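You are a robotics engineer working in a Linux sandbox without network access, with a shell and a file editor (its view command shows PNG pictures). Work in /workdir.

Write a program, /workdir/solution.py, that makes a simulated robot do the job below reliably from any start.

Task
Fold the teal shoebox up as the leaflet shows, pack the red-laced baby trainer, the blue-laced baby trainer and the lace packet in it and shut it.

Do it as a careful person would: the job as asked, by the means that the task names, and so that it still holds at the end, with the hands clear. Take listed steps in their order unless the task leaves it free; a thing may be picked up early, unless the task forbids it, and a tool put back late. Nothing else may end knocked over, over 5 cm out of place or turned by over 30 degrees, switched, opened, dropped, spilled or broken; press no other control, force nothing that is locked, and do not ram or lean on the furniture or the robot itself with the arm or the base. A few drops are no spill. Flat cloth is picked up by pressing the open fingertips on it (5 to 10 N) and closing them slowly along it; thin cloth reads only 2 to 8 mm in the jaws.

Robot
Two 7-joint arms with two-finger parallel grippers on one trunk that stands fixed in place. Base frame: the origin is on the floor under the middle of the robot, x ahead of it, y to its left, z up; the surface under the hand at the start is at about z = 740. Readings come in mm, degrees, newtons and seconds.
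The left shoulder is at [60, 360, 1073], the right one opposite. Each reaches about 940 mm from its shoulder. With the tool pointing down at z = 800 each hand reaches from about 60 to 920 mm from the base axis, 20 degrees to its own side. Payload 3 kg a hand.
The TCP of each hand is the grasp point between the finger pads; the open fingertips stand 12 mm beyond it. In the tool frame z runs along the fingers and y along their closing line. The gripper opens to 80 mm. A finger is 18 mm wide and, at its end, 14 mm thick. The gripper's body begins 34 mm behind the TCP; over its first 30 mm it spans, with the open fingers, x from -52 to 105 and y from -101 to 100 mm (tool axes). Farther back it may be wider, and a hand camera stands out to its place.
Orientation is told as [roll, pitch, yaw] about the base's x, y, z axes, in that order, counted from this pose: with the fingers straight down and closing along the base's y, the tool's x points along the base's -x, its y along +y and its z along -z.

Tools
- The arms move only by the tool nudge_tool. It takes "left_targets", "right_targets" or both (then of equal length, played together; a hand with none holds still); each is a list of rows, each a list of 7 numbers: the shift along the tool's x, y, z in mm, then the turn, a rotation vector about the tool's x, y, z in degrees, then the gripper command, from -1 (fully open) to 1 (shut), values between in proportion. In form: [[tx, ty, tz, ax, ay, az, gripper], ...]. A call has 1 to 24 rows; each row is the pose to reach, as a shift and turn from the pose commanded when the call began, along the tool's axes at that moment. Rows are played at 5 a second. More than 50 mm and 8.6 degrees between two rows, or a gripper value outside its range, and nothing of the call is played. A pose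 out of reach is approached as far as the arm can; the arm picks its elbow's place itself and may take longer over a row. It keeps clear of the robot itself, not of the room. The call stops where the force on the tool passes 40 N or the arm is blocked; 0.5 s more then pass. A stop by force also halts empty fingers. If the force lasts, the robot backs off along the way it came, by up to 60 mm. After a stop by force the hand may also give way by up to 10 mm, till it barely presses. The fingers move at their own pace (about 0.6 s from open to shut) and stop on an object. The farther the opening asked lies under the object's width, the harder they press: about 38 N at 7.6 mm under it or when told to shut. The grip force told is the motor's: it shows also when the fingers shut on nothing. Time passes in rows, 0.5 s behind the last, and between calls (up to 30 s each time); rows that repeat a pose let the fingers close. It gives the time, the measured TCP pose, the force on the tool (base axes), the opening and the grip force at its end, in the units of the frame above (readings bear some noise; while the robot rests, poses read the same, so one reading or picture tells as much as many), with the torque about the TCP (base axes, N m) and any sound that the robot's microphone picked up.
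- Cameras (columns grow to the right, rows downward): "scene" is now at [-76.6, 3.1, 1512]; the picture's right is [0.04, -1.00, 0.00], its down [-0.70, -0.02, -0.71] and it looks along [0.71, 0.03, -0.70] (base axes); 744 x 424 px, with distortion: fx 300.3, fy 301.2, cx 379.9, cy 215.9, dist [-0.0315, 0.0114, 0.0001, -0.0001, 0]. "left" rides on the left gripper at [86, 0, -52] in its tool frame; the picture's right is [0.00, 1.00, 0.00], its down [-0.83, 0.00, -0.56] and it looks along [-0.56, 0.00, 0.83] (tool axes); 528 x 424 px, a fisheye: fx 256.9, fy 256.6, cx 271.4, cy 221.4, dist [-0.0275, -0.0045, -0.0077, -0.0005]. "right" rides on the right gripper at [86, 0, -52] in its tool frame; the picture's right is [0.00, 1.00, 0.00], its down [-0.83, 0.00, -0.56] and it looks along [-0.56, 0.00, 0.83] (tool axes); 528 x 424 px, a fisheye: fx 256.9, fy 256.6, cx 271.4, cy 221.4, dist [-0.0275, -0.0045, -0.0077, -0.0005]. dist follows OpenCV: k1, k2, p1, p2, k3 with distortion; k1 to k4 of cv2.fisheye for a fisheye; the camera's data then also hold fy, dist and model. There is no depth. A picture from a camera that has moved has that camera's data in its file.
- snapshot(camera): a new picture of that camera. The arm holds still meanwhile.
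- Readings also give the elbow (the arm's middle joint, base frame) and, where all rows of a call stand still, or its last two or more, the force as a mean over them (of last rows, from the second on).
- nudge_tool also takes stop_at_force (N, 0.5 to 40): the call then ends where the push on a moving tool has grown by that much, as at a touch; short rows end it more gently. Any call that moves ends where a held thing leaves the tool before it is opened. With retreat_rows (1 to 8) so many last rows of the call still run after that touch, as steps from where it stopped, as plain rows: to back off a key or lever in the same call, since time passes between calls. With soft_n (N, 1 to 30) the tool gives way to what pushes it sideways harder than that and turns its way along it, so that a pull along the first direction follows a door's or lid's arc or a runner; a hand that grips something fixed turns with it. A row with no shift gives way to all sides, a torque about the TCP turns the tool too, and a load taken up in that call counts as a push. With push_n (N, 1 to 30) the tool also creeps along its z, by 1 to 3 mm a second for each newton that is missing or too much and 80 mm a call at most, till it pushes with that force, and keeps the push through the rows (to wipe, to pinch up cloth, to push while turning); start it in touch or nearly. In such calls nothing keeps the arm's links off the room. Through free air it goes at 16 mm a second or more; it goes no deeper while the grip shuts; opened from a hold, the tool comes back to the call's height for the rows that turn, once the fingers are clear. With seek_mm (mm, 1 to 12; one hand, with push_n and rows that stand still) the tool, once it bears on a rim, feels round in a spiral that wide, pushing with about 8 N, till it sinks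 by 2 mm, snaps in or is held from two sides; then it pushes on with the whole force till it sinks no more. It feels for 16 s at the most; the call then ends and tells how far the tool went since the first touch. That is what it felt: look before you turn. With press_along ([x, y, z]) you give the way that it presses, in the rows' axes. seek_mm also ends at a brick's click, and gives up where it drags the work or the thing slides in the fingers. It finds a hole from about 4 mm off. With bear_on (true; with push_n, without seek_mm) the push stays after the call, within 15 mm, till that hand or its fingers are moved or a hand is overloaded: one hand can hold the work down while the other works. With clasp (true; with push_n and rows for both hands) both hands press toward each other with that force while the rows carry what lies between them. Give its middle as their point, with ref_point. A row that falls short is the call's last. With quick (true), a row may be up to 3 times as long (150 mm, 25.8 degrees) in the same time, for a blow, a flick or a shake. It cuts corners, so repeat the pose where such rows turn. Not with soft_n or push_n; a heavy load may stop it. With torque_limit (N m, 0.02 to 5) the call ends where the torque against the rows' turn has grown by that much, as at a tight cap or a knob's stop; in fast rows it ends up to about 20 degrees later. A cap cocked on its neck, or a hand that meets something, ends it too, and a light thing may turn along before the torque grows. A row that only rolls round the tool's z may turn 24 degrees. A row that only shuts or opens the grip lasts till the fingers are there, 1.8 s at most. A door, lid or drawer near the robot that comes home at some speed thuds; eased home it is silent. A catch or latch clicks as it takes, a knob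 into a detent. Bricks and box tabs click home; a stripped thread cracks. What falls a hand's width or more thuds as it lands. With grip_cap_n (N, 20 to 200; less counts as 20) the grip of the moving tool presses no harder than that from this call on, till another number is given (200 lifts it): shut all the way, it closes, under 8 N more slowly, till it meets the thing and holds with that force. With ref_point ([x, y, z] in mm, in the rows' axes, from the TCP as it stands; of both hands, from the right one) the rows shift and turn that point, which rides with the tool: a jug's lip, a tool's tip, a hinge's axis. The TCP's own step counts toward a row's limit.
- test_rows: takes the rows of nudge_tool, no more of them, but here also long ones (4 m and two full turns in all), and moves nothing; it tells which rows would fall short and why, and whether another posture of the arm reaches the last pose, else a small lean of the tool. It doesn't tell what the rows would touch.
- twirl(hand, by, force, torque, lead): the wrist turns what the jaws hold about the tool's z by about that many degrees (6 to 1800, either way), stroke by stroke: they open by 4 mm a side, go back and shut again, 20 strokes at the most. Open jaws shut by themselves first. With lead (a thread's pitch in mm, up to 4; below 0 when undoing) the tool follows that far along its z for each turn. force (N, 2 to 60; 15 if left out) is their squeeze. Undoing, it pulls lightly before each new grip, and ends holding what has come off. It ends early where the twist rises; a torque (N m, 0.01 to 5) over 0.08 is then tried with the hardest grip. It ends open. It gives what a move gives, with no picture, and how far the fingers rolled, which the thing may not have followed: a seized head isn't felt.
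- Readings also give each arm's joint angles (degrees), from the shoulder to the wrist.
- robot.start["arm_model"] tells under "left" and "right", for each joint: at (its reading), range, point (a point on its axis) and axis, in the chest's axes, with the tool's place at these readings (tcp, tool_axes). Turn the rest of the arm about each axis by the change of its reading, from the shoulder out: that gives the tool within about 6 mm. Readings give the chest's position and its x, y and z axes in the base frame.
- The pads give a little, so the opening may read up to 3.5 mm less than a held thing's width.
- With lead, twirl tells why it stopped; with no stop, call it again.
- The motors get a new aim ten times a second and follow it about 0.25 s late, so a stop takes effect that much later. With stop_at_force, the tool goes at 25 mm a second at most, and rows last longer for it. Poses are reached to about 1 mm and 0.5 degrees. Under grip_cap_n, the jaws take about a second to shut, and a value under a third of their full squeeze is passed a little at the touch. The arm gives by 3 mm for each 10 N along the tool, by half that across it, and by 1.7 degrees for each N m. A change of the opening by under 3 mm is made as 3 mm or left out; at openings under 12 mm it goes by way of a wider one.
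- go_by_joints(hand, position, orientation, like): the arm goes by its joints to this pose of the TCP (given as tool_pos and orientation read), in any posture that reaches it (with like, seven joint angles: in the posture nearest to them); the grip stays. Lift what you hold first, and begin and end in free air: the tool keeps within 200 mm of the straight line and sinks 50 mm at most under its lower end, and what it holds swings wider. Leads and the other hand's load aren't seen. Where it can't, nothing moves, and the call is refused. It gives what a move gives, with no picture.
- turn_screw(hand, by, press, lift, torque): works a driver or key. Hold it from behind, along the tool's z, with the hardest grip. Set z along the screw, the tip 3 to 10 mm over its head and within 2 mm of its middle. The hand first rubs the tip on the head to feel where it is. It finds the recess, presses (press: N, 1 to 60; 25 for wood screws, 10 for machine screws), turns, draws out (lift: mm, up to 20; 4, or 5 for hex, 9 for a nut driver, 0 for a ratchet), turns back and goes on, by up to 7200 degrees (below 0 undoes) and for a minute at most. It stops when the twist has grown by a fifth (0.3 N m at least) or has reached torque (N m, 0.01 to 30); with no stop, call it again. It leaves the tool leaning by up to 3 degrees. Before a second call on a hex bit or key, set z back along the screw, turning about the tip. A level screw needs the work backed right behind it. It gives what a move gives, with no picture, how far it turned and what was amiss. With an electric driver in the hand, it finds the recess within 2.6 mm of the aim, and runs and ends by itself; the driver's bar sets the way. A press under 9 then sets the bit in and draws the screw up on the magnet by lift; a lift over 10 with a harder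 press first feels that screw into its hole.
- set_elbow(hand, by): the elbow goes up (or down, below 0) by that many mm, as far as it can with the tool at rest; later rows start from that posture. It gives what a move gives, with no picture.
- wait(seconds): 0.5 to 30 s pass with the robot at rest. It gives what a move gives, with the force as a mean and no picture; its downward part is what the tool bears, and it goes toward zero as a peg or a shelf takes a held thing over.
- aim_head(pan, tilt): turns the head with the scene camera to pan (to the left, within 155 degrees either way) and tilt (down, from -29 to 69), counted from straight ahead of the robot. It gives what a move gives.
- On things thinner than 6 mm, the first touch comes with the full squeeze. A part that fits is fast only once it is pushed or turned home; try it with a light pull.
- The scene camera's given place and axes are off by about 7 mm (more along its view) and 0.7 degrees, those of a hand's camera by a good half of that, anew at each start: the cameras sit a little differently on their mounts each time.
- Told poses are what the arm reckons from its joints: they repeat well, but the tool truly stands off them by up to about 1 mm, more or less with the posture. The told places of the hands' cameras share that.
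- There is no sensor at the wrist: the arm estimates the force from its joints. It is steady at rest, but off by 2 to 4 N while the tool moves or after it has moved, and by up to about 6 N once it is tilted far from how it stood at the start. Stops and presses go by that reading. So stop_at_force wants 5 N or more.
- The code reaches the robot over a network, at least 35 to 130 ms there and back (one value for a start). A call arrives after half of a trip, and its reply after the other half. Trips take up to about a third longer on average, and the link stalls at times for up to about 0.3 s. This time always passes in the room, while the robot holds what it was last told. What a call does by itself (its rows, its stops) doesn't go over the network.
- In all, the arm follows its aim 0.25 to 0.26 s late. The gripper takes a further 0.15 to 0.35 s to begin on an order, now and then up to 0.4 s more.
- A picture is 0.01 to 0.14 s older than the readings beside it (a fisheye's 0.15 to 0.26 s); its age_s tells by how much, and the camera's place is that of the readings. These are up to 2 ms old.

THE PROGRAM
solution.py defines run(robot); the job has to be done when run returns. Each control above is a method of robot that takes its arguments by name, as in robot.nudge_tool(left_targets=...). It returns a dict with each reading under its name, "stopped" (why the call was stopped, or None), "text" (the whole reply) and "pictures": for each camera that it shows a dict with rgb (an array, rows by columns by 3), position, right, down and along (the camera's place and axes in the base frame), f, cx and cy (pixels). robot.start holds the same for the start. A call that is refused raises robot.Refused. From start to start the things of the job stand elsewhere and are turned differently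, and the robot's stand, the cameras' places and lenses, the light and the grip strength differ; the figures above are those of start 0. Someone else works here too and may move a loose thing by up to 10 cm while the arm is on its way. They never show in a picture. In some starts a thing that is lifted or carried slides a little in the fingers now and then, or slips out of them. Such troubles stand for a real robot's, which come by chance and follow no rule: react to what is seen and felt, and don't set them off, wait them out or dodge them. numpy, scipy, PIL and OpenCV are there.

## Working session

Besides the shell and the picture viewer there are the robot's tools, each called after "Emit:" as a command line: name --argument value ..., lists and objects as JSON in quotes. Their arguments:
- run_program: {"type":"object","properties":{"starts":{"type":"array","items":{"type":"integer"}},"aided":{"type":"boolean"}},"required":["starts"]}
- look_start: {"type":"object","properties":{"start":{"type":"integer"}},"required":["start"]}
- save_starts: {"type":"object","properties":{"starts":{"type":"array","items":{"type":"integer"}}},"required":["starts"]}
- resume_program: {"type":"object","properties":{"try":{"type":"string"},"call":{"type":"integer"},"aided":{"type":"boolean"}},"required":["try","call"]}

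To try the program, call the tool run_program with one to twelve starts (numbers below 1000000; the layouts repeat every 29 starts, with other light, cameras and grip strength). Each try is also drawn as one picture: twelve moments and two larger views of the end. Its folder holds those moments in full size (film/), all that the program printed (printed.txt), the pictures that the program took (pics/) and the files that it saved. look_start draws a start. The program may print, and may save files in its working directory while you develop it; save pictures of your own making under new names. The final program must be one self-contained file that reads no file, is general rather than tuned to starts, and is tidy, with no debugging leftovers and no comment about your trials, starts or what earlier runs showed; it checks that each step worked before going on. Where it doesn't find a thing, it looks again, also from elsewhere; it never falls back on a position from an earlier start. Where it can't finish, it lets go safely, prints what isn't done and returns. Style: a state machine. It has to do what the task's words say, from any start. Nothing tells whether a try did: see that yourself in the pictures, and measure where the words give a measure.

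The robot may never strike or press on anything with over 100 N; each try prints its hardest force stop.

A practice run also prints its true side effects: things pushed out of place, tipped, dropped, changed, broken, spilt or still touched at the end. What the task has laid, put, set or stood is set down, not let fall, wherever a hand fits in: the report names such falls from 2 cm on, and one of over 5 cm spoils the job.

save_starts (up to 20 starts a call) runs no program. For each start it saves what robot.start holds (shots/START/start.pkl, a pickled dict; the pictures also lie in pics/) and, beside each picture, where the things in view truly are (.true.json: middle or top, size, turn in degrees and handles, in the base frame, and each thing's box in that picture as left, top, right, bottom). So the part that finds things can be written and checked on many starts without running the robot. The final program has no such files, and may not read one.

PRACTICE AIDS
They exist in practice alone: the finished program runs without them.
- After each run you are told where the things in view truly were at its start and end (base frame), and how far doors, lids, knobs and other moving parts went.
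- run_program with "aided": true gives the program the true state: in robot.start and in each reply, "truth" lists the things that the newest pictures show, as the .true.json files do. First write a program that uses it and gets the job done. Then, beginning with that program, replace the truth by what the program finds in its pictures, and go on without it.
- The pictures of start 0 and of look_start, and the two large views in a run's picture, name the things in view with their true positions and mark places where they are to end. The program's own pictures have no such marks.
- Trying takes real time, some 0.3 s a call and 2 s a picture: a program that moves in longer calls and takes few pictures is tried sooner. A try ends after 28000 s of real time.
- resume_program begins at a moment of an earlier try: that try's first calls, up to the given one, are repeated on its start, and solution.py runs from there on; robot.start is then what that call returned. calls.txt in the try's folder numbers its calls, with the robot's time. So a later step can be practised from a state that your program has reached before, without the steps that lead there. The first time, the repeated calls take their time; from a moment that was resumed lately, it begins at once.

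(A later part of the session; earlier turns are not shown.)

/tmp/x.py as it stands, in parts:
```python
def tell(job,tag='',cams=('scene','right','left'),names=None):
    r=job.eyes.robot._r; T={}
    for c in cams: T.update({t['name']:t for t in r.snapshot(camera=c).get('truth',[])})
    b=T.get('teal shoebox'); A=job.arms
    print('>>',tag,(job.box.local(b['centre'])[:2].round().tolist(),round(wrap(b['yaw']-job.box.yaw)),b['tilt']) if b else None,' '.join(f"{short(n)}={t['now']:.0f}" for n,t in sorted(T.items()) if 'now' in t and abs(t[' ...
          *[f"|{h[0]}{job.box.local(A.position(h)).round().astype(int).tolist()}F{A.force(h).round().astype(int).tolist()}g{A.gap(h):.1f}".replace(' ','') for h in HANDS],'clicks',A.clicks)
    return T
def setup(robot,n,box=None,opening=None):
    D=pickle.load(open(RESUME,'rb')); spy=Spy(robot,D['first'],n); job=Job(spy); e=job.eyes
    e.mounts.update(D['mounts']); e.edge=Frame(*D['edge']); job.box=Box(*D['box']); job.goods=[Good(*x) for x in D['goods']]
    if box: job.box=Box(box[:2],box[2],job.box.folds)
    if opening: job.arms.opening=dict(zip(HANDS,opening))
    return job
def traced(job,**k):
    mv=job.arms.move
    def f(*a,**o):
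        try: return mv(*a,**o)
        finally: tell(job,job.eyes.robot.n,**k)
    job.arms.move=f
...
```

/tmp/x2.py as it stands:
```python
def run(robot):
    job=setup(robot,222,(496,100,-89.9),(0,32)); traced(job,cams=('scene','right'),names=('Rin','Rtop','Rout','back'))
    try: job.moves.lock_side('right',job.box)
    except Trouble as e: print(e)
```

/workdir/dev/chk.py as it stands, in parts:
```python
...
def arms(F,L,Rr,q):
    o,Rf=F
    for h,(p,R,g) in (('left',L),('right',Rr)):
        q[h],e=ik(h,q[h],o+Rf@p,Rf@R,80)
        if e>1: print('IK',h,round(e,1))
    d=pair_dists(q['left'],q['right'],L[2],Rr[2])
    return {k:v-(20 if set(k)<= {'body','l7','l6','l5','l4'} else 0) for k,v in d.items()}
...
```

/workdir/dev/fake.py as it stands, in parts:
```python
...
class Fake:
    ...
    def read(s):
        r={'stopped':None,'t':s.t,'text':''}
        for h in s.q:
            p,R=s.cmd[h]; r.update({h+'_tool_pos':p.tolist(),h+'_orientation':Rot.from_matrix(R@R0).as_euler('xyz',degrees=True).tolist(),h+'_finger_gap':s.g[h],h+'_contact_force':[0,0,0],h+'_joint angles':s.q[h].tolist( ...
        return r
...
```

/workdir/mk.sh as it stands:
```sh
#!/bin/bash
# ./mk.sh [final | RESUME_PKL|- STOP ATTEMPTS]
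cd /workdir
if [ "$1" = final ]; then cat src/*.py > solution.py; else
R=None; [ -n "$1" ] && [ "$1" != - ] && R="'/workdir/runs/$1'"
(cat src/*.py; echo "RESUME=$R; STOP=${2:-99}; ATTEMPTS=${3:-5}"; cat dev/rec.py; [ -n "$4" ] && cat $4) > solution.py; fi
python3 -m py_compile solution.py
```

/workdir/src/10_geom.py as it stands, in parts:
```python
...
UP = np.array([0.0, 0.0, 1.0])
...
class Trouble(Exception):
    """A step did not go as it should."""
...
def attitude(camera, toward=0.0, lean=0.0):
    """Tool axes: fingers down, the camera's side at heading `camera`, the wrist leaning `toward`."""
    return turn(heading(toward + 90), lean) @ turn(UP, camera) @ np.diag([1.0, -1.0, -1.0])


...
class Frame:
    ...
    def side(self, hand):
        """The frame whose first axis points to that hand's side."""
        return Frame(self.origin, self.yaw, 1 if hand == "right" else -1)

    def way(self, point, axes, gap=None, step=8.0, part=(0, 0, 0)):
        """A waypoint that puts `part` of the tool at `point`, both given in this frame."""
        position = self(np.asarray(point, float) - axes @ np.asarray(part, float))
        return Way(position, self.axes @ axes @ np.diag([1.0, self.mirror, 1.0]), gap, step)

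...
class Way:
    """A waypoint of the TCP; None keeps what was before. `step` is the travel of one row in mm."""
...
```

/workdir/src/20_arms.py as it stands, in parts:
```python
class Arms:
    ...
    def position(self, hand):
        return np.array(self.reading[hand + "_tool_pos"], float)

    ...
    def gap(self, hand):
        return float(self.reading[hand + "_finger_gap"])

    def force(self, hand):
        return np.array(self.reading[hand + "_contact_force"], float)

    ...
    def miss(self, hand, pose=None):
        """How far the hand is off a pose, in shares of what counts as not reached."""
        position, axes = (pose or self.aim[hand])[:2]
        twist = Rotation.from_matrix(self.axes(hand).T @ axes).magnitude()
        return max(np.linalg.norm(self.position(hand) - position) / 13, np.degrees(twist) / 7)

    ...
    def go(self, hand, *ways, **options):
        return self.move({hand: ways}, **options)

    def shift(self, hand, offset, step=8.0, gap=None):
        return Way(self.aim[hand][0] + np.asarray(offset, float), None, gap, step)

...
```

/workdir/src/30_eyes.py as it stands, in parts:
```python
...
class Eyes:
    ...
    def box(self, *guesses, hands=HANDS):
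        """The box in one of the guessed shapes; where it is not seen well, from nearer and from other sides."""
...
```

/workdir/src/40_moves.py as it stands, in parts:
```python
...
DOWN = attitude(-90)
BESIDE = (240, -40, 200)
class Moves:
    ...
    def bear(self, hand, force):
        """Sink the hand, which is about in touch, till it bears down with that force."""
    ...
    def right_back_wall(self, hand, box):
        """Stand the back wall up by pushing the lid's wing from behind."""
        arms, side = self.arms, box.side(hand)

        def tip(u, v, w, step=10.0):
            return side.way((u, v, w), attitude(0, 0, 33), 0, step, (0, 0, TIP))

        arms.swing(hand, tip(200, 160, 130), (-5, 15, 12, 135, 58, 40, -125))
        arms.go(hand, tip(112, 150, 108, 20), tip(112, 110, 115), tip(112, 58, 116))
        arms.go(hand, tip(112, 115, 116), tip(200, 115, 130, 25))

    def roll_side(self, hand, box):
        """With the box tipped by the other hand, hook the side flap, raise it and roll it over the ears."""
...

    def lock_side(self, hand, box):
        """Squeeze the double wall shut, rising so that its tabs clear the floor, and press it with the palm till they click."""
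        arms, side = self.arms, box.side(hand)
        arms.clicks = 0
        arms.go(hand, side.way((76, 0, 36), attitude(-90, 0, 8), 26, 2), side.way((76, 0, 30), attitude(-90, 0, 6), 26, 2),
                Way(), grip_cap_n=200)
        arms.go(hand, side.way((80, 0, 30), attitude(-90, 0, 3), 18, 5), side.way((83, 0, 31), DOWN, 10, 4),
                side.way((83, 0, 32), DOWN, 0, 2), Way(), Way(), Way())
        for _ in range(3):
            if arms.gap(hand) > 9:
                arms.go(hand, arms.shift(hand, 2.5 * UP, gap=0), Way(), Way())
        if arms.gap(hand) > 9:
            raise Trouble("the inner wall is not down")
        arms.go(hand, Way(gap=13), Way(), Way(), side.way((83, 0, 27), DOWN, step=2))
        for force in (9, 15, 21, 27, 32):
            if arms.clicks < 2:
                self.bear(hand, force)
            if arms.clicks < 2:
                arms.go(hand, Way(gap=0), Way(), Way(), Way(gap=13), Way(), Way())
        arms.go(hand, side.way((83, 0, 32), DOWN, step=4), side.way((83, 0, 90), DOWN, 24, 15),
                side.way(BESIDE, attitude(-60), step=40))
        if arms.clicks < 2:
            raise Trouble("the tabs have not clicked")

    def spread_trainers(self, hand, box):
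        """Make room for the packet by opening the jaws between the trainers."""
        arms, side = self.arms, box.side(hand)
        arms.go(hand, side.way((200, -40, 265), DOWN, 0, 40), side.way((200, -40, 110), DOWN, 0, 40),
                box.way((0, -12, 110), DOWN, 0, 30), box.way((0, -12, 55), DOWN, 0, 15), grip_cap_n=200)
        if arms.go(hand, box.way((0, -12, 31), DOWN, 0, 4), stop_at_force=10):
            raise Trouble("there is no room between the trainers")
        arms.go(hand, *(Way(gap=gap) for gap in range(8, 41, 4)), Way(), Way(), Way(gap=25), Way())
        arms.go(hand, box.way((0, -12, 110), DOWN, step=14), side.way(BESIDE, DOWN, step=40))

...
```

Emit:
resume_program --try "054_start5" --call 222 --aided true

```text
start 5: the program ran to its end; ended at 426 s after 33 calls; force stops 1, the hardest at 40 N; side effects: baby box front is still touched; baby box right roll is still touched; picture: runs/059_start5/film.png
truly, at the start (base frame, mm): teal shoebox middle [535.0, 25.0, 747.0], turned -90.0 degrees; red-laced baby trainer middle [647.0, 289.0, 766.0], turned 143.0 degrees; teal shoebox inside top [539.0, 25.0, 748.0], turned -90.0 degrees; blue-laced baby trainer middle [664.0, -202.0, 766.0], turned 73.0 degrees; lace packet middle [514.0, -222.0, 755.0], turned -84.0 degrees; teal shoebox right inner wall middle [535.0, -151.0, 747.0], turned to -0.0 degrees (shut 90.0, open 0.0); teal shoebox left back ear middle [618.0, 133.0, 747.0], turned to 0.0 degrees (shut 90.0, open 0.0); teal shoebox left inner wall middle [535.0, 201.0, 747.0], turned to -0.0 degrees (shut 90.0, open 0.0); teal shoebox left wall top middle [535.0, 170.0, 747.0], turned to -0.0 degrees (shut 90.0, open 0.0); teal shoebox right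 wall top middle [535.0, -120.0, 747.0], turned to -0.0 degrees (shut 90.0, open 0.0); teal shoebox left lid wing middle [705.0, 124.0, 747.0], turned to 0.0 degrees (shut 90.0, open 0.0); teal shoebox left outer wall middle [535.0, 139.0, 747.0], turned to 0.0 degrees (shut 90.0, open 0.0); teal shoebox right outer wall middle [535.0, -89.0, 747.0], turned to 0.0 degrees (shut 90.0, open 0.0); teal shoebox right front ear middle [452.0, -83.0, 747.0], turned to -0.0 degrees (shut 90.0, open 0.0); teal shoebox right back ear middle [618.0, -83.0, 747.0], turned to 0.0 degrees (shut 90.0, open 0.0); teal shoebox back wall middle [620.0, 25.0, 747.0], turned to -0.0 degrees (shut 90.0, open 0.0)
truly, at the end (base frame, mm): teal shoebox middle [497.0, 99.0, 747.0], turned -90.0 degrees; teal shoebox inside top [501.0, 99.0, 748.0], turned -90.0 degrees; blue-laced baby trainer middle [664.0, -202.0, 766.0], turned 73.0 degrees; lace packet middle [515.0, -222.0, 755.0], turned -84.0 degrees; teal shoebox right outer wall middle [497.0, 13.0, 776.0], turned to 89.7 degrees (shut 90.0, open 0.0); teal shoebox right inner wall middle [497.0, 18.0, 777.0], turned to 105.5 degrees (shut 90.0, open 0.0); teal shoebox right front ear middle [466.0, 15.0, 774.0], turned to 89.5 degrees (shut 90.0, open 0.0); teal shoebox right wall top middle [497.0, 15.0, 805.0], turned to 73.3 degrees (shut 90.0, open 0.0); teal shoebox right back ear middle [531.0, 15.0, 776.0], turned to 89.5 degrees (shut 90.0, open 0.0); teal shoebox left front ear middle [465.0, 182.0, 774.0], turned to 90.1 degrees (shut 90.0, open 0.0); teal shoebox front wall middle [441.0, 99.0, 775.0], turned to 89.8 degrees (shut 90.0, open 0.0); teal shoebox left outer wall middle [497.0, 213.0, 748.0], turned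 to 0.7 degrees (shut 90.0, open 0.0); teal shoebox left back ear middle [531.0, 185.0, 776.0], turned to 82.7 degrees (shut 90.0, open 0.0); teal shoebox back wall middle [556.0, 99.0, 776.0], turned to 84.9 degrees (shut 90.0, open 0.0); teal shoebox right lid wing middle [560.0, 0.0, 860.0], turned to 1.5 degrees (shut 90.0, open 0.0); teal shoebox left wall top middle [497.0, 244.0, 748.0], turned to 0.4 degrees (shut 90.0, open 0.0)
truly, parts that move: teal shoebox right inner wall turns from 90 (shut) to 0 (open) degrees: -0 at the start, -0 to 108.7 on the way, 105.5 at the end; teal shoebox left back ear turns from 90 (shut) to 0 (open) degrees: 0 at the start, 0 to 82.7 on the way, 82.7 at the end; teal shoebox left inner wall turns from 90 (shut) to 0 (open) degrees: -0 at the start, -0 to -0 on the way, -0 at the end; teal shoebox left wall top turns from 90 (shut) to 0 (open) degrees: -0 at the start, -0 to 0.4 on the way, 0.4 at the end; teal shoebox right wall top turns from 90 (shut) to 0 (open) degrees: -0 at the start, -0 to 93.9 on the way, 73.3 at the end; teal shoebox left lid wing turns from 90 (shut) to 0 (open) degrees: 0 at the start, 0 to 0 on the way, 0 at the end; teal shoebox left outer wall turns from 90 (shut) to 0 (open) degrees: 0 at the start, 0 to 0.7 on the way, 0.7 at the end; teal shoebox right outer wall turns from 90 (shut) to 0 (open) degrees: 0 at the start, 0 to 90.4 on the way, 89.7 at the end
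>> 223 ([1.0, 1.0], 0, 0) back=85 Rin=63 Rout=90 Rtop=94 |l[-55,-55,42]F[-1,1,0]g1.9 |r[77,0,30]F[0,-2,0]g23.1 clicks 0
>> 224 ([0.0, 1.0], 0, 0) back=85 Rin=109 Rout=90 Rtop=72 |l[-55,-55,42]F[-1,2,0]g1.9 |r[84,0,32]F[0,-1,1]g6.3 clicks 0
>> 225 ([1.0, 1.0], 0, 0) back=85 Rin=96 Rout=89 Rtop=77 |l[-54,-55,42]F[-1,-1,-1]g1.9 |r[83,0,27]F[0,1,1]g13.3 clicks 0
>> 226 ([1.0, 1.0], 0, 0) back=85 Rin=95 Rout=89 Rtop=78 |l[-54,-55,42]F[0,0,-1]g1.9 |r[83,0,26]F[-2,0,4]g13.3 clicks 0
>> 227 ([1.0, 1.0], 0, 0) back=85 Rin=95 Rout=89 Rtop=78 |l[-54,-55,42]F[0,-1,-2]g1.9 |r[83,0,26]F[-1,0,3]g13.3 clicks 0
>> 228 ([1.0, 1.0], 0, 0) back=85 Rin=95 Rout=89 Rtop=78 |l[-54,-55,42]F[0,-1,-2]g1.9 |r[83,0,26]F[-2,0,6]g13.3 clicks 0
>> 229 ([1.0, 1.0], 0, 0) back=85 Rin=95 Rout=89 Rtop=78 |l[-55,-55,42]F[0,0,-2]g1.9 |r[83,0,26]F[-2,-1,8]g13.3 clicks 0
>> 230 ([1.0, 1.0], 0, 0) back=85 Rin=101 Rout=90 Rtop=75 |l[-54,-55,43]F[-1,0,-2]g1.9 |r[83,0,26]F[-3,-1,10]g12.8 clicks 0
>> 231 ([1.0, 1.0], 0, 0) back=85 Rin=101 Rout=90 Rtop=75 |l[-54,-55,43]F[-1,1,-2]g1.9 |r[83,0,26]F[-3,-1,10]g12.8 clicks 0
>> 232 ([1.0, 1.0], 0, 0) back=85 Rin=102 Rout=90 Rtop=74 |l[-54,-55,43]F[-1,0,-2]g1.9 |r[82,0,26]F[-3,-2,14]g12.8 clicks 0
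   TEXT 233 stopped in row 4 (right hand): the force on the tool passed its limit at 40 N (the readings are from after the
>> 233 ([1.0, 1.0], 0, 0) back=85 Rin=106 Rout=90 Rtop=73 |l[-54,-55,43]F[-2,0,-2]g1.9 |r[84,0,26]F[-1,-1,3]g13.0 clicks 0
the arm was stopped: stopped in row 4 (right hand): the force on the tool passed its limit at 40 N (the readings are from after the stop); the commanded pose is now the measured one
```

```bash
cd /workdir && python3 - <<'E'
p='src/40_moves.py'; s=open(p).read()
a=s.index("        arms.go(hand, Way(gap=13), Way(), Way(), side.way((83, 0, 27)"); b=s.index("    def spread_trainers")
s=s[:a]+'''        for _ in range(3):
            arms.go(hand, Way(gap=13), Way(), side.way((83, 0, 27), DOWN, step=2))
            arms.go(hand, Way(gap=0), Way(), Way())
            try:
                for _ in range(12):
                    push = np.linalg.norm(arms.force(hand))
                    if arms.clicks < 2 and push < 33:
                        arms.go(hand, arms.shift(hand, -UP * (2.5 if push < 18 else 1.5)))
            except Trouble as trouble:
                print(f"A push on the wall ends early: {trouble}.")
            arms.go(hand, side.way((83, 0, 27), DOWN, step=5))
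            if arms.clicks >= 2:
                arms.go(hand, Way(gap=24), Way(), side.way((83, 0, 90), DOWN, step=15), side.way(BESIDE, attitude(-60), step=40))
                return
        raise Trouble("the tabs have not clicked")

'''+s[b:]
open(p,'w').write(s)
p='src/20_arms.py'; s=open(p).read()
s=s.replace('''        """How far the hand is off a pose, in shares of what counts as not reached."""
''','''        """How far the hand is off a pose, in shares of what counts as not reached. A loaded arm gives way."""
''')
s=s.replace("""        return max(np.linalg.norm(self.position(hand) - position) / 13, np.degrees(twist) / 7)""","""        slack = 1 + max(0, np.linalg.norm(self.force(hand)) - 8) / 12
        return max(np.linalg.norm(self.position(hand) - position) / 13, np.degrees(twist) / 7) / slack""")
open(p,'w').write(s)
E
cat dev/trace.py /tmp/x2.py > /tmp/x.py; ./mk.sh 054_start5/state_194.pkl 99 1 /tmp/x.py
```

```text
(no output)
```

Emit:
resume_program --try "054_start5" --call 222 --aided true

```text
start 5: the program ran to its end; ended at 444 s after 75 calls; force stops 0; side effects: baby box front is still touched; picture: runs/060_start5/film.png
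truly, at the start (base frame, mm): teal shoebox middle [535.0, 25.0, 747.0], turned -90.0 degrees; red-laced baby trainer middle [647.0, 289.0, 766.0], turned 143.0 degrees; teal shoebox inside top [539.0, 25.0, 748.0], turned -90.0 degrees; blue-laced baby trainer middle [664.0, -202.0, 766.0], turned 73.0 degrees; lace packet middle [514.0, -222.0, 755.0], turned -84.0 degrees; teal shoebox right inner wall middle [535.0, -151.0, 747.0], turned to -0.0 degrees (shut 90.0, open 0.0); teal shoebox left back ear middle [618.0, 133.0, 747.0], turned to 0.0 degrees (shut 90.0, open 0.0); teal shoebox left inner wall middle [535.0, 201.0, 747.0], turned to -0.0 degrees (shut 90.0, open 0.0); teal shoebox left wall top middle [535.0, 170.0, 747.0], turned to -0.0 degrees (shut 90.0, open 0.0); teal shoebox right wall top middle [535.0, -120.0, 747.0], turned to -0.0 degrees (shut 90.0, open 0.0); teal shoebox left lid wing middle [705.0, 124.0, 747.0], turned to 0.0 degrees (shut 90.0, open 0.0); teal shoebox left outer wall middle [535.0, 139.0, 747.0], turned to 0.0 degrees (shut 90.0, open 0.0); teal shoebox right outer wall middle [535.0, -89.0, 747.0], turned to 0.0 degrees (shut 90.0, open 0.0); teal shoebox right front ear middle [452.0, -83.0, 747.0], turned to -0.0 degrees (shut 90.0, open 0.0); teal shoebox right back ear middle [618.0, -83.0, 747.0], turned to 0.0 degrees (shut 90.0, open 0.0); teal shoebox back wall middle [620.0, 25.0, 747.0], turned to -0.0 degrees (shut 90.0, open 0.0)
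truly, at the end (base frame, mm): teal shoebox middle [497.0, 98.0, 747.0], turned -90.0 degrees; teal shoebox inside top [501.0, 98.0, 748.0], turned -90.0 degrees; blue-laced baby trainer middle [665.0, -201.0, 766.0], turned 73.0 degrees; lace packet middle [515.0, -222.0, 755.0], turned -84.0 degrees; teal shoebox left front ear middle [465.0, 182.0, 774.0], turned to 90.0 degrees (shut 90.0, open 0.0); teal shoebox front wall middle [441.0, 98.0, 775.0], turned to 89.9 degrees (shut 90.0, open 0.0); teal shoebox left outer wall middle [497.0, 213.0, 748.0], turned to 0.6 degrees (shut 90.0, open 0.0); teal shoebox left back ear middle [530.0, 185.0, 775.0], turned to 82.7 degrees (shut 90.0, open 0.0); teal shoebox left wall top middle [497.0, 244.0, 748.0], turned to 0.4 degrees (shut 90.0, open 0.0); teal shoebox back wall middle [554.0, 98.0, 776.0], turned to 87.1 degrees (shut 90.0, open 0.0); teal shoebox left inner wall middle [497.0, 274.0, 749.0], turned to 0.2 degrees (shut 90.0, open 0.0); teal shoebox left lid wing middle [556.0, 197.0, 861.0], turned to 0.0 degrees (shut 90.0, open 0.0); teal shoebox lid middle [556.0, 98.0, 859.0], turned to 2.6 degrees (shut 90.0, open 0.0); teal shoebox right inner wall middle [497.0, 17.0, 776.0], turned to 92.8 degrees (shut 90.0, open 0.0); teal shoebox right wall top middle [497.0, 14.0, 804.0], turned to 87.0 degrees (shut 90.0, open 0.0); teal shoebox right outer wall middle [497.0, 12.0, 776.0], turned to 89.5 degrees (shut 90.0, open 0.0)
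truly, parts that move: teal shoebox right inner wall turns from 90 (shut) to 0 (open) degrees: -0 at the start, -0 to 108.5 on the way, 92.8 at the end; teal shoebox left back ear turns from 90 (shut) to 0 (open) degrees: 0 at the start, 0 to 82.7 on the way, 82.7 at the end; teal shoebox left inner wall turns from 90 (shut) to 0 (open) degrees: -0 at the start, -0 to 0.2 on the way, 0.2 at the end; teal shoebox left wall top turns from 90 (shut) to 0 (open) degrees: -0 at the start, -0 to 0.4 on the way, 0.4 at the end; teal shoebox right wall top turns from 90 (shut) to 0 (open) degrees: -0 at the start, -0 to 93.3 on the way, 87 at the end; teal shoebox left lid wing turns from 90 (shut) to 0 (open) degrees: 0 at the start, 0 to 0 on the way, 0 at the end; teal shoebox left outer wall turns from 90 (shut) to 0 (open) degrees: 0 at the start, 0 to 0.7 on the way, 0.6 at the end; teal shoebox right outer wall turns from 90 (shut) to 0 (open) degrees: 0 at the start, 0 to 90.4 on the way, 89.5 at the end
[84,0,27]F[0,-4,4]g6.3 clicks 0
>> 228 ([0.0, 1.0], 0, 0) back=84 Rin=108 Rout=90 Rtop=72 |l[-55,-55,43]F[0,3,-1]g1.9 |r[84,0,27]F[-2,-6,12]g6.3 clicks 0
>> 229 ([0.0, 1.0], 0, 0) back=84 Rin=108 Rout=90 Rtop=72 |l[-55,-55,43]F[0,2,0]g1.9 |r[83,0,27]F[-3,-6,15]g6.3 clicks 0
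>> 230 ([0.0, 1.0], 0, 0) back=84 Rin=108 Rout=90 Rtop=72 |l[-55,-55,43]F[0,3,0]g1.9 |r[83,0,27]F[-5,-8,22]g6.3 clicks 0
>> 231 ([0.0, 1.0], 0, 0) back=84 Rin=108 Rout=90 Rtop=72 |l[-55,-55,43]F[0,3,0]g1.9 |r[83,1,27]F[-6,-8,24]g6.3 clicks 0
>> 232 ([0.0, 1.0], 0, 0) back=84 Rin=108 Rout=90 Rtop=72 |l[-55,-55,43]F[0,3,-1]g1.9 |r[83,1,27]F[-7,-10,29]g6.3 clicks 0
>> 233 ([0.0, 1.0], 0, 0) back=84 Rin=107 Rout=90 Rtop=74 |l[-55,-55,43]F[0,3,-1]g1.9 |r[83,1,27]F[-8,-10,31]g6.3 clicks 0
>> 234 ([1.0, 1.0], 0, 0) back=84 Rin=106 Rout=90 Rtop=74 |l[-55,-55,43]F[-1,2,0]g1.9 |r[84,0,27]F[1,-3,1]g6.3 clicks 0
>> 235 ([1.0, 1.0], 0, 0) back=84 Rin=106 Rout=90 Rtop=73 |l[-54,-55,43]F[-1,0,-1]g1.9 |r[83,0,27]F[-1,-1,0]g13.3 clicks 0
>> 236 ([0.0, 1.0], 0, 0) back=84 Rin=108 Rout=90 Rtop=72 |l[-55,-55,43]F[-1,3,0]g1.9 |r[84,0,27]F[0,-3,0]g6.3 clicks 0
>> 237 ([0.0, 1.0], 0, 0) back=84 Rin=108 Rout=90 Rtop=72 |l[-55,-55,43]F[-1,3,0]g1.9 |r[84,0,27]F[1,-4,4]g6.3 clicks 0
>> 238 ([0.0, 1.0], 0, 0) back=84 Rin=108 Rout=90 Rtop=72 |l[-55,-55,43]F[0,3,-2]g1.9 |r[83,1,27]F[0,-6,9]g6.3 clicks 0
>> 239 ([0.0, 1.0], 0, 0) back=84 Rin=108 Rout=90 Rtop=72 |l[-55,-55,43]F[0,4,-1]g1.9 |r[83,1,27]F[-3,-6,16]g6.3 clicks 0
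>> 240 ([0.0, 1.0], 0, 0) back=84 Rin=108 Rout=90 Rtop=72 |l[-56,-55,43]F[0,4,-1]g1.9 |r[83,1,27]F[-5,-8,23]g6.3 clicks 0
>> 241 ([0.0, 1.0], 0, 0) back=84 Rin=108 Rout=90 Rtop=73 |l[-56,-55,43]F[0,5,-1]g1.9 |r[83,1,27]F[-6,-9,25]g6.3 clicks 0
>> 242 ([-1.0, 1.0], 1, 0) back=84 Rin=107 Rout=90 Rtop=73 |l[-56,-55,43]F[0,5,-1]g1.9 |r[83,1,27]F[-7,-10,28]g6.3 clicks 0
>> 243 ([-1.0, 2.0], 1, 0) back=84 Rin=106 Rout=90 Rtop=74 |l[-56,-55,43]F[0,5,-1]g1.9 |r[83,2,27]F[-5,-10,29]g6.3 clicks 0
>> 244 ([-1.0, 2.0], 1, 0) back=84 Rin=104 Rout=90 Rtop=77 |l[-56,-55,43]F[1,5,-1]g1.9 |r[82,2,26]F[-6,-8,31]g6.5 clicks 0
   TEXT 245 heard: click, click
>> 245 ([-1.0, 2.0], 1, 0) back=84 Rin=93 Rout=90 Rtop=88 |l[-56,-55,43]F[0,5,-1]g1.9 |r[82,2,25]F[-7,-10,34]g6.5 clicks 2
>> 246 ([1.0, 1.0], 0, 0) back=85 Rin=93 Rout=90 Rtop=88 |l[-55,-55,43]F[-2,3,0]g1.9 |r[84,0,26]F[1,-3,0]g6.5 clicks 2
>> 247 ([2.0, 1.0], 0, 0) back=87 Rin=93 Rout=90 Rtop=87 |l[-54,-55,42]F[0,1,-1]g1.9 |r[240,-41,200]F[0,0,0]g24.4 clicks 2
```

```bash
cd /workdir && sed -i 's/tip(112, 110, 115), tip(112, 58, 116))/tip(112, 110, 115), tip(112, 46, 116))/' src/40_moves.py && cat > /tmp/x2.py <<'E'
def run(robot):
    job=setup(robot,209,(496,100,-89.9),(0,80)); arms=job.arms; hand='right'; side=job.box.side(hand); M=job.moves
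    M.right_back_wall(hand,job.box); tell(job,'righted',('scene','left'))
    M.roll_side(hand,job.box)
    arms.go(hand, side.way((76, 0, 36), attitude(-90, 0, 8), 26, 2), side.way((76, 0, 30), attitude(-90, 0, 6), 26, 2), Way(), grip_cap_n=200)
    traced(job,cams=('right',),names=('Rin','Rtop','Rout','back'))
    arms.go(hand, side.way((80, 0, 27), attitude(-90, 0, 3), 18, 5), side.way((83, 0, 27), DOWN, 10, 4), side.way((83, 0, 27), DOWN, 0, 2), Way(), Way(), Way())
    arms.go(hand, arms.shift(hand,-3.5*UP))
    if arms.clicks<2: arms.go(hand, Way(gap=12), Way())
    for i in range(9):
        if arms.clicks>=2 or arms.force(hand)[2]>30: break
        arms.go(hand, arms.shift(hand,-1.2*UP))
    arms.go(hand, side.way((83, 0, 30), DOWN, step=5))
E
cat dev/trace.py /tmp/x2.py > /tmp/x.py; sed -i 's/f"{short(n)}={t\[.now.\]:.0f}"/f"{short(n)}={t['"'"'now'"'"']:.1f}"/' /tmp/x.py; ./mk.sh 054_start5/state_194.pkl 99 1 /tmp/x.py
```

```text
(no output)
```

Emit:
resume_program --try "054_start5" --call 209 --aided true

```text
start 5: the program ran to its end; ended at 422 s after 26 calls; force stops 0; side effects: baby box front is still touched; picture: runs/061_start5/film.png
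truly, at the start (base frame, mm): teal shoebox middle [535.0, 25.0, 747.0], turned -90.0 degrees; red-laced baby trainer middle [647.0, 289.0, 766.0], turned 143.0 degrees; teal shoebox inside top [539.0, 25.0, 748.0], turned -90.0 degrees; blue-laced baby trainer middle [664.0, -202.0, 766.0], turned 73.0 degrees; lace packet middle [514.0, -222.0, 755.0], turned -84.0 degrees; teal shoebox right inner wall middle [535.0, -151.0, 747.0], turned to -0.0 degrees (shut 90.0, open 0.0); teal shoebox left back ear middle [618.0, 133.0, 747.0], turned to 0.0 degrees (shut 90.0, open 0.0); teal shoebox left inner wall middle [535.0, 201.0, 747.0], turned to -0.0 degrees (shut 90.0, open 0.0); teal shoebox left wall top middle [535.0, 170.0, 747.0], turned to -0.0 degrees (shut 90.0, open 0.0); teal shoebox right wall top middle [535.0, -120.0, 747.0], turned to -0.0 degrees (shut 90.0, open 0.0); teal shoebox left lid wing middle [705.0, 124.0, 747.0], turned to 0.0 degrees (shut 90.0, open 0.0); teal shoebox left outer wall middle [535.0, 139.0, 747.0], turned to 0.0 degrees (shut 90.0, open 0.0); teal shoebox right outer wall middle [535.0, -89.0, 747.0], turned to 0.0 degrees (shut 90.0, open 0.0); teal shoebox right front ear middle [452.0, -83.0, 747.0], turned to -0.0 degrees (shut 90.0, open 0.0); teal shoebox right back ear middle [618.0, -83.0, 747.0], turned to 0.0 degrees (shut 90.0, open 0.0); teal shoebox back wall middle [620.0, 25.0, 747.0], turned to -0.0 degrees (shut 90.0, open 0.0)
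truly, at the end (base frame, mm): teal shoebox middle [496.0, 99.0, 747.0], turned -90.0 degrees; teal shoebox inside top [500.0, 99.0, 748.0], turned -90.0 degrees; blue-laced baby trainer middle [664.0, -202.0, 766.0], turned 73.0 degrees; lace packet middle [515.0, -222.0, 755.0], turned -84.0 degrees; teal shoebox right inner wall middle [496.0, 18.0, 776.0], turned to 89.0 degrees (shut 90.0, open 0.0); teal shoebox right outer wall middle [496.0, 13.0, 776.0], turned to 89.5 degrees (shut 90.0, open 0.0); teal shoebox right wall top middle [496.0, 15.0, 804.0], turned to 90.3 degrees (shut 90.0, open 0.0); teal shoebox right front ear middle [464.0, 15.0, 774.0], turned to 89.5 degrees (shut 90.0, open 0.0); teal shoebox right back ear middle [528.0, 15.0, 775.0], turned to 89.5 degrees (shut 90.0, open 0.0); teal shoebox left front ear middle [464.0, 182.0, 774.0], turned to 90.1 degrees (shut 90.0, open 0.0); teal shoebox front wall middle [440.0, 99.0, 776.0], turned to 89.9 degrees (shut 90.0, open 0.0); teal shoebox left outer wall middle [496.0, 214.0, 748.0], turned to 0.6 degrees (shut 90.0, open 0.0); teal shoebox left back ear middle [529.0, 185.0, 775.0], turned to 82.7 degrees (shut 90.0, open 0.0); teal shoebox back wall middle [553.0, 99.0, 776.0], turned to 87.1 degrees (shut 90.0, open 0.0); teal shoebox right lid wing middle [554.0, 0.0, 861.0], turned to 3.2 degrees (shut 90.0, open 0.0); teal shoebox left wall top middle [496.0, 244.0, 748.0], turned to 0.4 degrees (shut 90.0, open 0.0)
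truly, parts that move: teal shoebox right inner wall turns from 90 (shut) to 0 (open) degrees: -0 at the start, -0 to 100.5 on the way, 89 at the end; teal shoebox left back ear turns from 90 (shut) to 0 (open) degrees: 0 at the start, 0 to 83.2 on the way, 82.7 at the end; teal shoebox left inner wall turns from 90 (shut) to 0 (open) degrees: -0 at the start, -0 to 0.2 on the way, 0.2 at the end; teal shoebox left wall top turns from 90 (shut) to 0 (open) degrees: -0 at the start, -0.1 to 0.4 on the way, 0.4 at the end; teal shoebox right wall top turns from 90 (shut) to 0 (open) degrees: -0 at the start, -0 to 102.3 on the way, 90.3 at the end; teal shoebox left lid wing turns from 90 (shut) to 0 (open) degrees: 0 at the start, 0 to 0 on the way, 0 at the end; teal shoebox left outer wall turns from 90 (shut) to 0 (open) degrees: 0 at the start, 0 to 8.8 on the way, 0.6 at the end; teal shoebox right outer wall turns from 90 (shut) to 0 (open) degrees: 0 at the start, 0 to 90.5 on the way, 89.5 at the end
>> righted ([1.0, 1.0], 0, 0) back=85.2 front=89.9 Lbe=82.7 Lfe=90.1 lid=3.3 Rbe=83.8 Rfe=90.4 Rwing=3.2 |l[-55,-56,42]F[1,1,1]g1.9 |r[207,114,141]F[0,1,0]g0.0 clicks 0
>> 224 ([0.0, 0.0], 0, 0) back=85.9 Rin=100.5 Rout=90.2 Rtop=79.9 |l[-55,-56,43]F[-1,1,-2]g1.9 |r[84,0,29]F[-1,-1,7]g6.5 clicks 0
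>> 225 ([0.0, 0.0], 0, 0) back=85.9 Rin=99.0 Rout=90.2 Rtop=81.4 |l[-55,-56,43]F[-1,1,-2]g1.9 |r[84,0,29]F[-1,-1,12]g6.5 clicks 0
>> 226 ([1.0, -0.0], 0, 0) back=85.9 Rin=97.1 Rout=89.5 Rtop=82.1 |l[-55,-56,43]F[-1,0,-1]g1.9 |r[84,0,29]F[-1,0,1]g12.4 clicks 0
   TEXT 227 heard: click, click
>> 227 ([1.0, -0.0], 0, 0) back=86.6 Rin=89.0 Rout=90.0 Rtop=90.3 |l[-55,-56,43]F[-1,0,-1]g1.9 |r[83,0,24]F[0,0,6]g12.4 clicks 2
>> 228 ([1.0, -0.0], 0, 0) back=87.1 Rin=89.0 Rout=89.5 Rtop=90.3 |l[-55,-56,43]F[-2,0,-1]g1.9 |r[84,0,30]F[0,0,1]g12.4 clicks 2
```

```bash
cd /workdir && sed -i 's/tip(112, 110, 115), tip(112, 46, 116))/tip(112, 110, 115), tip(112, 52, 116))/' src/40_moves.py && python3 - <<'E'
p='src/40_moves.py'; s=open(p).read()
a=s.index("    def lock_side"); b=s.index("    def spread_trainers")
s=s[:a]+'''    def lock_side(self, hand, box):
        """Squeeze the double wall till its tabs drop into their slots, and press it with the palm till they click."""
        arms, side = self.arms, box.side(hand)
        arms.clicks = 0
        arms.go(hand, side.way((76, 0, 36), attitude(-90, 0, 8), 26, 2), side.way((76, 0, 30), attitude(-90, 0, 6), 26, 2),
                Way(), grip_cap_n=200)
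        for height in (27, 26, 28, 25):
            arms.go(hand, side.way((80, 0, 27), attitude(-90, 0, 3), 18, 5), side.way((83, 0, height), DOWN, 10, 4),
                    Way(gap=0), Way(), Way(), Way())
            for _ in range(3):
                if arms.gap(hand) > 9:
                    arms.go(hand, arms.shift(hand, 2 * UP, gap=0), Way(), Way())
            if arms.gap(hand) < 9 and arms.clicks < 2:
                self.bear(hand, 12)
            arms.go(hand, Way(arms.position(hand), step=4), Way(gap=12), Way())
            if arms.clicks < 2:
                arms.go(hand, side.way((83, 0, 25.5), DOWN, step=1.5))
            for force in (7, 12, 17, 22, 27):
                if arms.clicks < 2:
                    self.bear(hand, force)
            arms.go(hand, side.way((83, 0, 30), DOWN, step=4), Way(gap=24), Way())
            if arms.clicks >= 2:
                arms.go(hand, side.way((83, 0, 90), DOWN, step=15), side.way(BESIDE, attitude(-60), step=40))
                return
        raise Trouble("the tabs have not clicked")

'''+s[b:]
open(p,'w').write(s)
E
./mk.sh 054_start5/state_194.pkl 99 1
```

```text
(no output)
```

Emit:
resume_program --try "054_start5" --call 194 --aided true

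```text
start 5: the program ran to its end; ended at 432 s after 46 calls; force stops 1, the hardest at 40 N; side effects: none; picture: runs/062_start5/film.png
truly, at the start (base frame, mm): teal shoebox middle [535.0, 25.0, 747.0], turned -90.0 degrees; red-laced baby trainer middle [647.0, 289.0, 766.0], turned 143.0 degrees; teal shoebox inside top [539.0, 25.0, 748.0], turned -90.0 degrees; blue-laced baby trainer middle [664.0, -202.0, 766.0], turned 73.0 degrees; lace packet middle [514.0, -222.0, 755.0], turned -84.0 degrees; teal shoebox right inner wall middle [535.0, -151.0, 747.0], turned to -0.0 degrees (shut 90.0, open 0.0); teal shoebox left back ear middle [618.0, 133.0, 747.0], turned to 0.0 degrees (shut 90.0, open 0.0); teal shoebox left inner wall middle [535.0, 201.0, 747.0], turned to -0.0 degrees (shut 90.0, open 0.0); teal shoebox left wall top middle [535.0, 170.0, 747.0], turned to -0.0 degrees (shut 90.0, open 0.0); teal shoebox right wall top middle [535.0, -120.0, 747.0], turned to -0.0 degrees (shut 90.0, open 0.0); teal shoebox left lid wing middle [705.0, 124.0, 747.0], turned to 0.0 degrees (shut 90.0, open 0.0); teal shoebox left outer wall middle [535.0, 139.0, 747.0], turned to 0.0 degrees (shut 90.0, open 0.0); teal shoebox right outer wall middle [535.0, -89.0, 747.0], turned to 0.0 degrees (shut 90.0, open 0.0); teal shoebox right front ear middle [452.0, -83.0, 747.0], turned to -0.0 degrees (shut 90.0, open 0.0); teal shoebox right back ear middle [618.0, -83.0, 747.0], turned to 0.0 degrees (shut 90.0, open 0.0); teal shoebox back wall middle [620.0, 25.0, 747.0], turned to -0.0 degrees (shut 90.0, open 0.0)
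truly, at the end (base frame, mm): teal shoebox middle [446.0, 77.0, 802.0], turned -96.0 degrees; red-laced baby trainer middle [648.0, 290.0, 766.0], turned 143.0 degrees; teal shoebox inside top [448.0, 77.0, 798.0], turned -96.0 degrees; blue-laced baby trainer middle [664.0, -202.0, 766.0], turned 73.0 degrees; lace packet middle [515.0, -222.0, 755.0], turned -84.0 degrees; teal shoebox right front ear middle [462.0, -10.0, 853.0], turned to 86.3 degrees (shut 90.0, open 0.0); teal shoebox front wall middle [457.0, 76.0, 874.0], turned to 64.7 degrees (shut 90.0, open 0.0); teal shoebox left front ear middle [480.0, 158.0, 853.0], turned to 89.3 degrees (shut 90.0, open 0.0); teal shoebox right inner wall middle [496.0, -23.0, 814.0], turned to 55.1 degrees (shut 90.0, open 0.0); teal shoebox right outer wall middle [457.0, -28.0, 806.0], turned to 51.8 degrees (shut 90.0, open 0.0); teal shoebox left wall top middle [462.0, 222.0, 802.0], turned to 1.2 degrees (shut 90.0, open 0.0); teal shoebox left inner wall middle [467.0, 251.0, 803.0], turned to 1.3 degrees (shut 90.0, open 0.0); teal shoebox left outer wall middle [459.0, 191.0, 802.0], turned to 1.2 degrees (shut 90.0, open 0.0); teal shoebox right back ear middle [475.0, -12.0, 771.0], turned to 84.5 degrees (shut 90.0, open 0.0); teal shoebox left back ear middle [493.0, 159.0, 771.0], turned to 82.5 degrees (shut 90.0, open 0.0); teal shoebox right lid wing middle [559.0, -34.0, 748.0], turned to 1.2 degrees (shut 90.0, open 0.0)
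truly, parts that move: teal shoebox right inner wall turns from 90 (shut) to 0 (open) degrees: -0 at the start, -0 to 107.1 on the way, 55.1 at the end; teal shoebox left back ear turns from 90 (shut) to 0 (open) degrees: 0 at the start, 0 to 83.2 on the way, 82.5 at the end; teal shoebox left inner wall turns from 90 (shut) to 0 (open) degrees: -0 at the start, -0 to 1.3 on the way, 1.3 at the end; teal shoebox left wall top turns from 90 (shut) to 0 (open) degrees: -0 at the start, -0.1 to 1.9 on the way, 1.2 at the end; teal shoebox right wall top turns from 90 (shut) to 0 (open) degrees: -0 at the start, -0 to 101.9 on the way, 48.7 at the end; teal shoebox left lid wing turns from 90 (shut) to 0 (open) degrees: 0 at the start, 0 to 0 on the way, 0 at the end; teal shoebox left outer wall turns from 90 (shut) to 0 (open) degrees: 0 at the start, 0 to 9.2 on the way, 1.2 at the end; teal shoebox right outer wall turns from 90 (shut) to 0 (open) degrees: 0 at the start, 0 to 90.5 on the way, 51.8 at the end
== 5 roll and lock the right wall call 195 t340  
  box 207 [497. 100.] -90.2 ('err', [-0.5, 0.5], -0.2) m0.043 front=64 back=64 lid=3/2 tuck=3/4 Lbe=88/83 Rbe=89/84 Lfe=95/90 Rfe=94/90
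   TEXT 236 stopped in row 1 (right hand): the force on the tool passed its limit at 40 N (the readings are from after the
  TROUBLE at 236 ('l', [-55.0, -56.0, 43.0], [-1.0, -2.0, -1.0], 1.9, [33, 18, -5, 145, 81, 24, -139]) ('r', [82.0, -0.0, 26.0], [-2.0, 2.0, 1.0], 12.4, [49, 35, -7, 120, 9, 26, 35])
Trying to roll and lock the right wall: the arm was stopped: stopped in row 1 (right hand): the force on the tool passed its limit at 40 N (the readings are from after the stop); the commanded pose is now the measured one.
Not done: roll and lock the right wall; roll and lock the left wall; pack the red-laced trainer; pack the blue-laced trainer; make room between the trainers; pack the lace packet; fold the wings in and shut the lid.
```

```bash
cd /workdir && cat > /tmp/x2.py <<'E'
def run(robot):
    job=setup(robot,222,(496,100,-89.9),(0,32)); arms=job.arms; hand='right'; side=job.box.side(hand); M=job.moves
    arms.go(hand, side.way((76, 0, 36), attitude(-90, 0, 8), 26, 2), side.way((76, 0, 30), attitude(-90, 0, 6), 26, 2), Way(), grip_cap_n=200)
    arms.go(hand, side.way((80, 0, 29), attitude(-90, 0, 3), 18, 5), side.way((83, 0, 29), DOWN, 14, 4), Way())
    t=lambda tag: tell(job,tag,cams=('right','scene'),names=('Rin','Rtop','Rout'))
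    t('14')
    for g in (9,8.2,7.6,7.1,6.6):
        arms.go(hand, Way(gap=g), Way(), Way()); T=t(g)
        if T['teal shoebox right wall top']['now']>78: break
        arms.go(hand, Way(gap=14), Way(), Way())
    else: arms.go(hand, Way(gap=7.3), Way(), Way()); t('again')
    for i in range(9):
        if arms.clicks>=2 or arms.force(hand)[2]>18: break
        arms.go(hand, arms.shift(hand,-1.5*UP)); t('push')
    arms.go(hand, side.way((83, 0, 28), DOWN, step=5))
E
sed -i 's/f"{short(n)}={t\[.now.\]:.0f}"/f"{short(n)}={t['"'"'now'"'"']:.1f}"/' dev/trace.py; cat dev/trace.py /tmp/x2.py > /tmp/x.py; ./mk.sh 054_start5/state_194.pkl 99 1 /tmp/x.py
```

```text
(no output)
```

Emit:
resume_program --try "054_start5" --call 222 --aided true

```text
start 5: the program ran to its end; ended at 429 s after 33 calls; force stops 0; side effects: baby box front is still touched; baby box right side is still touched; baby box right inner is still touched; picture: runs/063_start5/film.png
truly, at the start (base frame, mm): teal shoebox middle [535.0, 25.0, 747.0], turned -90.0 degrees; red-laced baby trainer middle [647.0, 289.0, 766.0], turned 143.0 degrees; teal shoebox inside top [539.0, 25.0, 748.0], turned -90.0 degrees; blue-laced baby trainer middle [664.0, -202.0, 766.0], turned 73.0 degrees; lace packet middle [514.0, -222.0, 755.0], turned -84.0 degrees; teal shoebox right inner wall middle [535.0, -151.0, 747.0], turned to -0.0 degrees (shut 90.0, open 0.0); teal shoebox left back ear middle [618.0, 133.0, 747.0], turned to 0.0 degrees (shut 90.0, open 0.0); teal shoebox left inner wall middle [535.0, 201.0, 747.0], turned to -0.0 degrees (shut 90.0, open 0.0); teal shoebox left wall top middle [535.0, 170.0, 747.0], turned to -0.0 degrees (shut 90.0, open 0.0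); teal shoebox right wall top middle [535.0, -120.0, 747.0], turned to -0.0 degrees (shut 90.0, open 0.0); teal shoebox left lid wing middle [705.0, 124.0, 747.0], turned to 0.0 degrees (shut 90.0, open 0.0); teal shoebox left outer wall middle [535.0, 139.0, 747.0], turned to 0.0 degrees (shut 90.0, open 0.0); teal shoebox right outer wall middle [535.0, -89.0, 747.0], turned to 0.0 degrees (shut 90.0, open 0.0); teal shoebox right front ear middle [452.0, -83.0, 747.0], turned to -0.0 degrees (shut 90.0, open 0.0); teal shoebox right back ear middle [618.0, -83.0, 747.0], turned to 0.0 degrees (shut 90.0, open 0.0); teal shoebox back wall middle [620.0, 25.0, 747.0], turned to -0.0 degrees (shut 90.0, open 0.0)
truly, at the end (base frame, mm): teal shoebox middle [497.0, 100.0, 748.0], turned -90.0 degrees; teal shoebox inside top [501.0, 100.0, 749.0], turned -90.0 degrees; blue-laced baby trainer middle [664.0, -202.0, 766.0], turned 73.0 degrees; lace packet middle [515.0, -222.0, 755.0], turned -84.0 degrees; teal shoebox right outer wall middle [497.0, 14.0, 778.0], turned to 89.6 degrees (shut 90.0, open 0.0); teal shoebox right inner wall middle [497.0, 19.0, 778.0], turned to 91.3 degrees (shut 90.0, open 0.0); teal shoebox right front ear middle [465.0, 16.0, 776.0], turned to 89.8 degrees (shut 90.0, open 0.0); teal shoebox right wall top middle [497.0, 16.0, 806.0], turned to 88.2 degrees (shut 90.0, open 0.0); teal shoebox right back ear middle [530.0, 16.0, 777.0], turned to 89.5 degrees (shut 90.0, open 0.0); teal shoebox left front ear middle [465.0, 183.0, 775.0], turned to 90.1 degrees (shut 90.0, open 0.0); teal shoebox front wall middle [441.0, 100.0, 776.0], turned to 90.1 degrees (shut 90.0, open 0.0); teal shoebox left outer wall middle [497.0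, 214.0, 748.0], turned to 0.6 degrees (shut 90.0, open 0.0); teal shoebox left back ear middle [530.0, 186.0, 776.0], turned to 82.7 degrees (shut 90.0, open 0.0); teal shoebox back wall middle [554.0, 100.0, 777.0], turned to 87.1 degrees (shut 90.0, open 0.0); teal shoebox right lid wing middle [555.0, 1.0, 863.0], turned to 1.5 degrees (shut 90.0, open 0.0); teal shoebox left wall top middle [497.0, 245.0, 748.0], turned to 0.4 degrees (shut 90.0, open 0.0)
truly, parts that move: teal shoebox right inner wall turns from 90 (shut) to 0 (open) degrees: -0 at the start, -0 to 104.7 on the way, 91.3 at the end; teal shoebox left back ear turns from 90 (shut) to 0 (open) degrees: 0 at the start, 0 to 82.7 on the way, 82.7 at the end; teal shoebox left inner wall turns from 90 (shut) to 0 (open) degrees: -0 at the start, -0 to -0 on the way, -0 at the end; teal shoebox left wall top turns from 90 (shut) to 0 (open) degrees: -0 at the start, -0 to 0.4 on the way, 0.4 at the end; teal shoebox right wall top turns from 90 (shut) to 0 (open) degrees: -0 at the start, -0 to 93.9 on the way, 88.2 at the end; teal shoebox left lid wing turns from 90 (shut) to 0 (open) degrees: 0 at the start, 0 to 0 on the way, 0 at the end; teal shoebox left outer wall turns from 90 (shut) to 0 (open) degrees: 0 at the start, 0 to 0.7 on the way, 0.6 at the end; teal shoebox right outer wall turns from 90 (shut) to 0 (open) degrees: 0 at the start, 0 to 90.4 on the way, 89.6 at the end
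>> 14 ([3.0, 1.0], 0, 0) Rin=79.6 Rout=89.2 Rtop=88.6 |l[-53,-55,42]F[0,-3,-1]g1.9 |r[82,0,29]F[-1,3,1]g15.4 clicks 0
>> 9 ([1.0, 1.0], 0, 0) Rin=101.3 Rout=90.1 Rtop=74.4 |l[-55,-55,42]F[-1,0,0]g1.9 |r[83,0,29]F[-1,0,3]g9.6 clicks 0
   TEXT 227 stopped in row 3 (right hand): the held thing left the tool; the commanded pose is now the measured one
>> 8.2 ([1.0, 1.0], 0, 0) Rin=104.5 Rout=90.1 Rtop=73.6 |l[-55,-55,42]F[-1,0,0]g1.9 |r[83,0,29]F[0,-1,1]g7.9 clicks 0
   TEXT 230 stopped in row 3 (right hand): the held thing left the tool; the commanded pose is now the measured one
>> 7.6 ([0.0, 1.0], 0, 0) Rin=100.8 Rout=90.0 Rtop=78.5 |l[-56,-55,43]F[-2,1,-1]g1.9 |r[83,0,29]F[0,-1,0]g7.2 clicks 0
>> push ([0.0, 1.0], 0, 0) Rin=100.2 Rout=90.1 Rtop=79.1 |l[-56,-56,42]F[-1,0,-1]g1.9 |r[83,0,28]F[0,-1,2]g7.2 clicks 0
>> push ([0.0, 1.0], 0, 0) Rin=99.4 Rout=90.0 Rtop=80.1 |l[-55,-56,42]F[-2,0,-1]g1.9 |r[83,0,26]F[0,-1,2]g7.2 clicks 0
>> push ([0.0, 1.0], 0, 0) Rin=98.8 Rout=89.8 Rtop=80.7 |l[-56,-55,42]F[-1,0,-1]g1.9 |r[83,0,25]F[0,-1,3]g7.2 clicks 0
>> push ([0.0, 1.0], 0, 0) Rin=92.5 Rout=89.8 Rtop=86.9 |l[-56,-55,42]F[-1,0,-1]g1.9 |r[83,0,25]F[-1,-2,5]g7.3 clicks 0
   TEXT 236 heard: click, click
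>> push ([0.0, 1.0], 0, 0) Rin=91.2 Rout=89.8 Rtop=88.1 |l[-56,-55,42]F[-1,0,-1]g1.9 |r[83,0,25]F[-1,-2,7]g7.3 clicks 2
```

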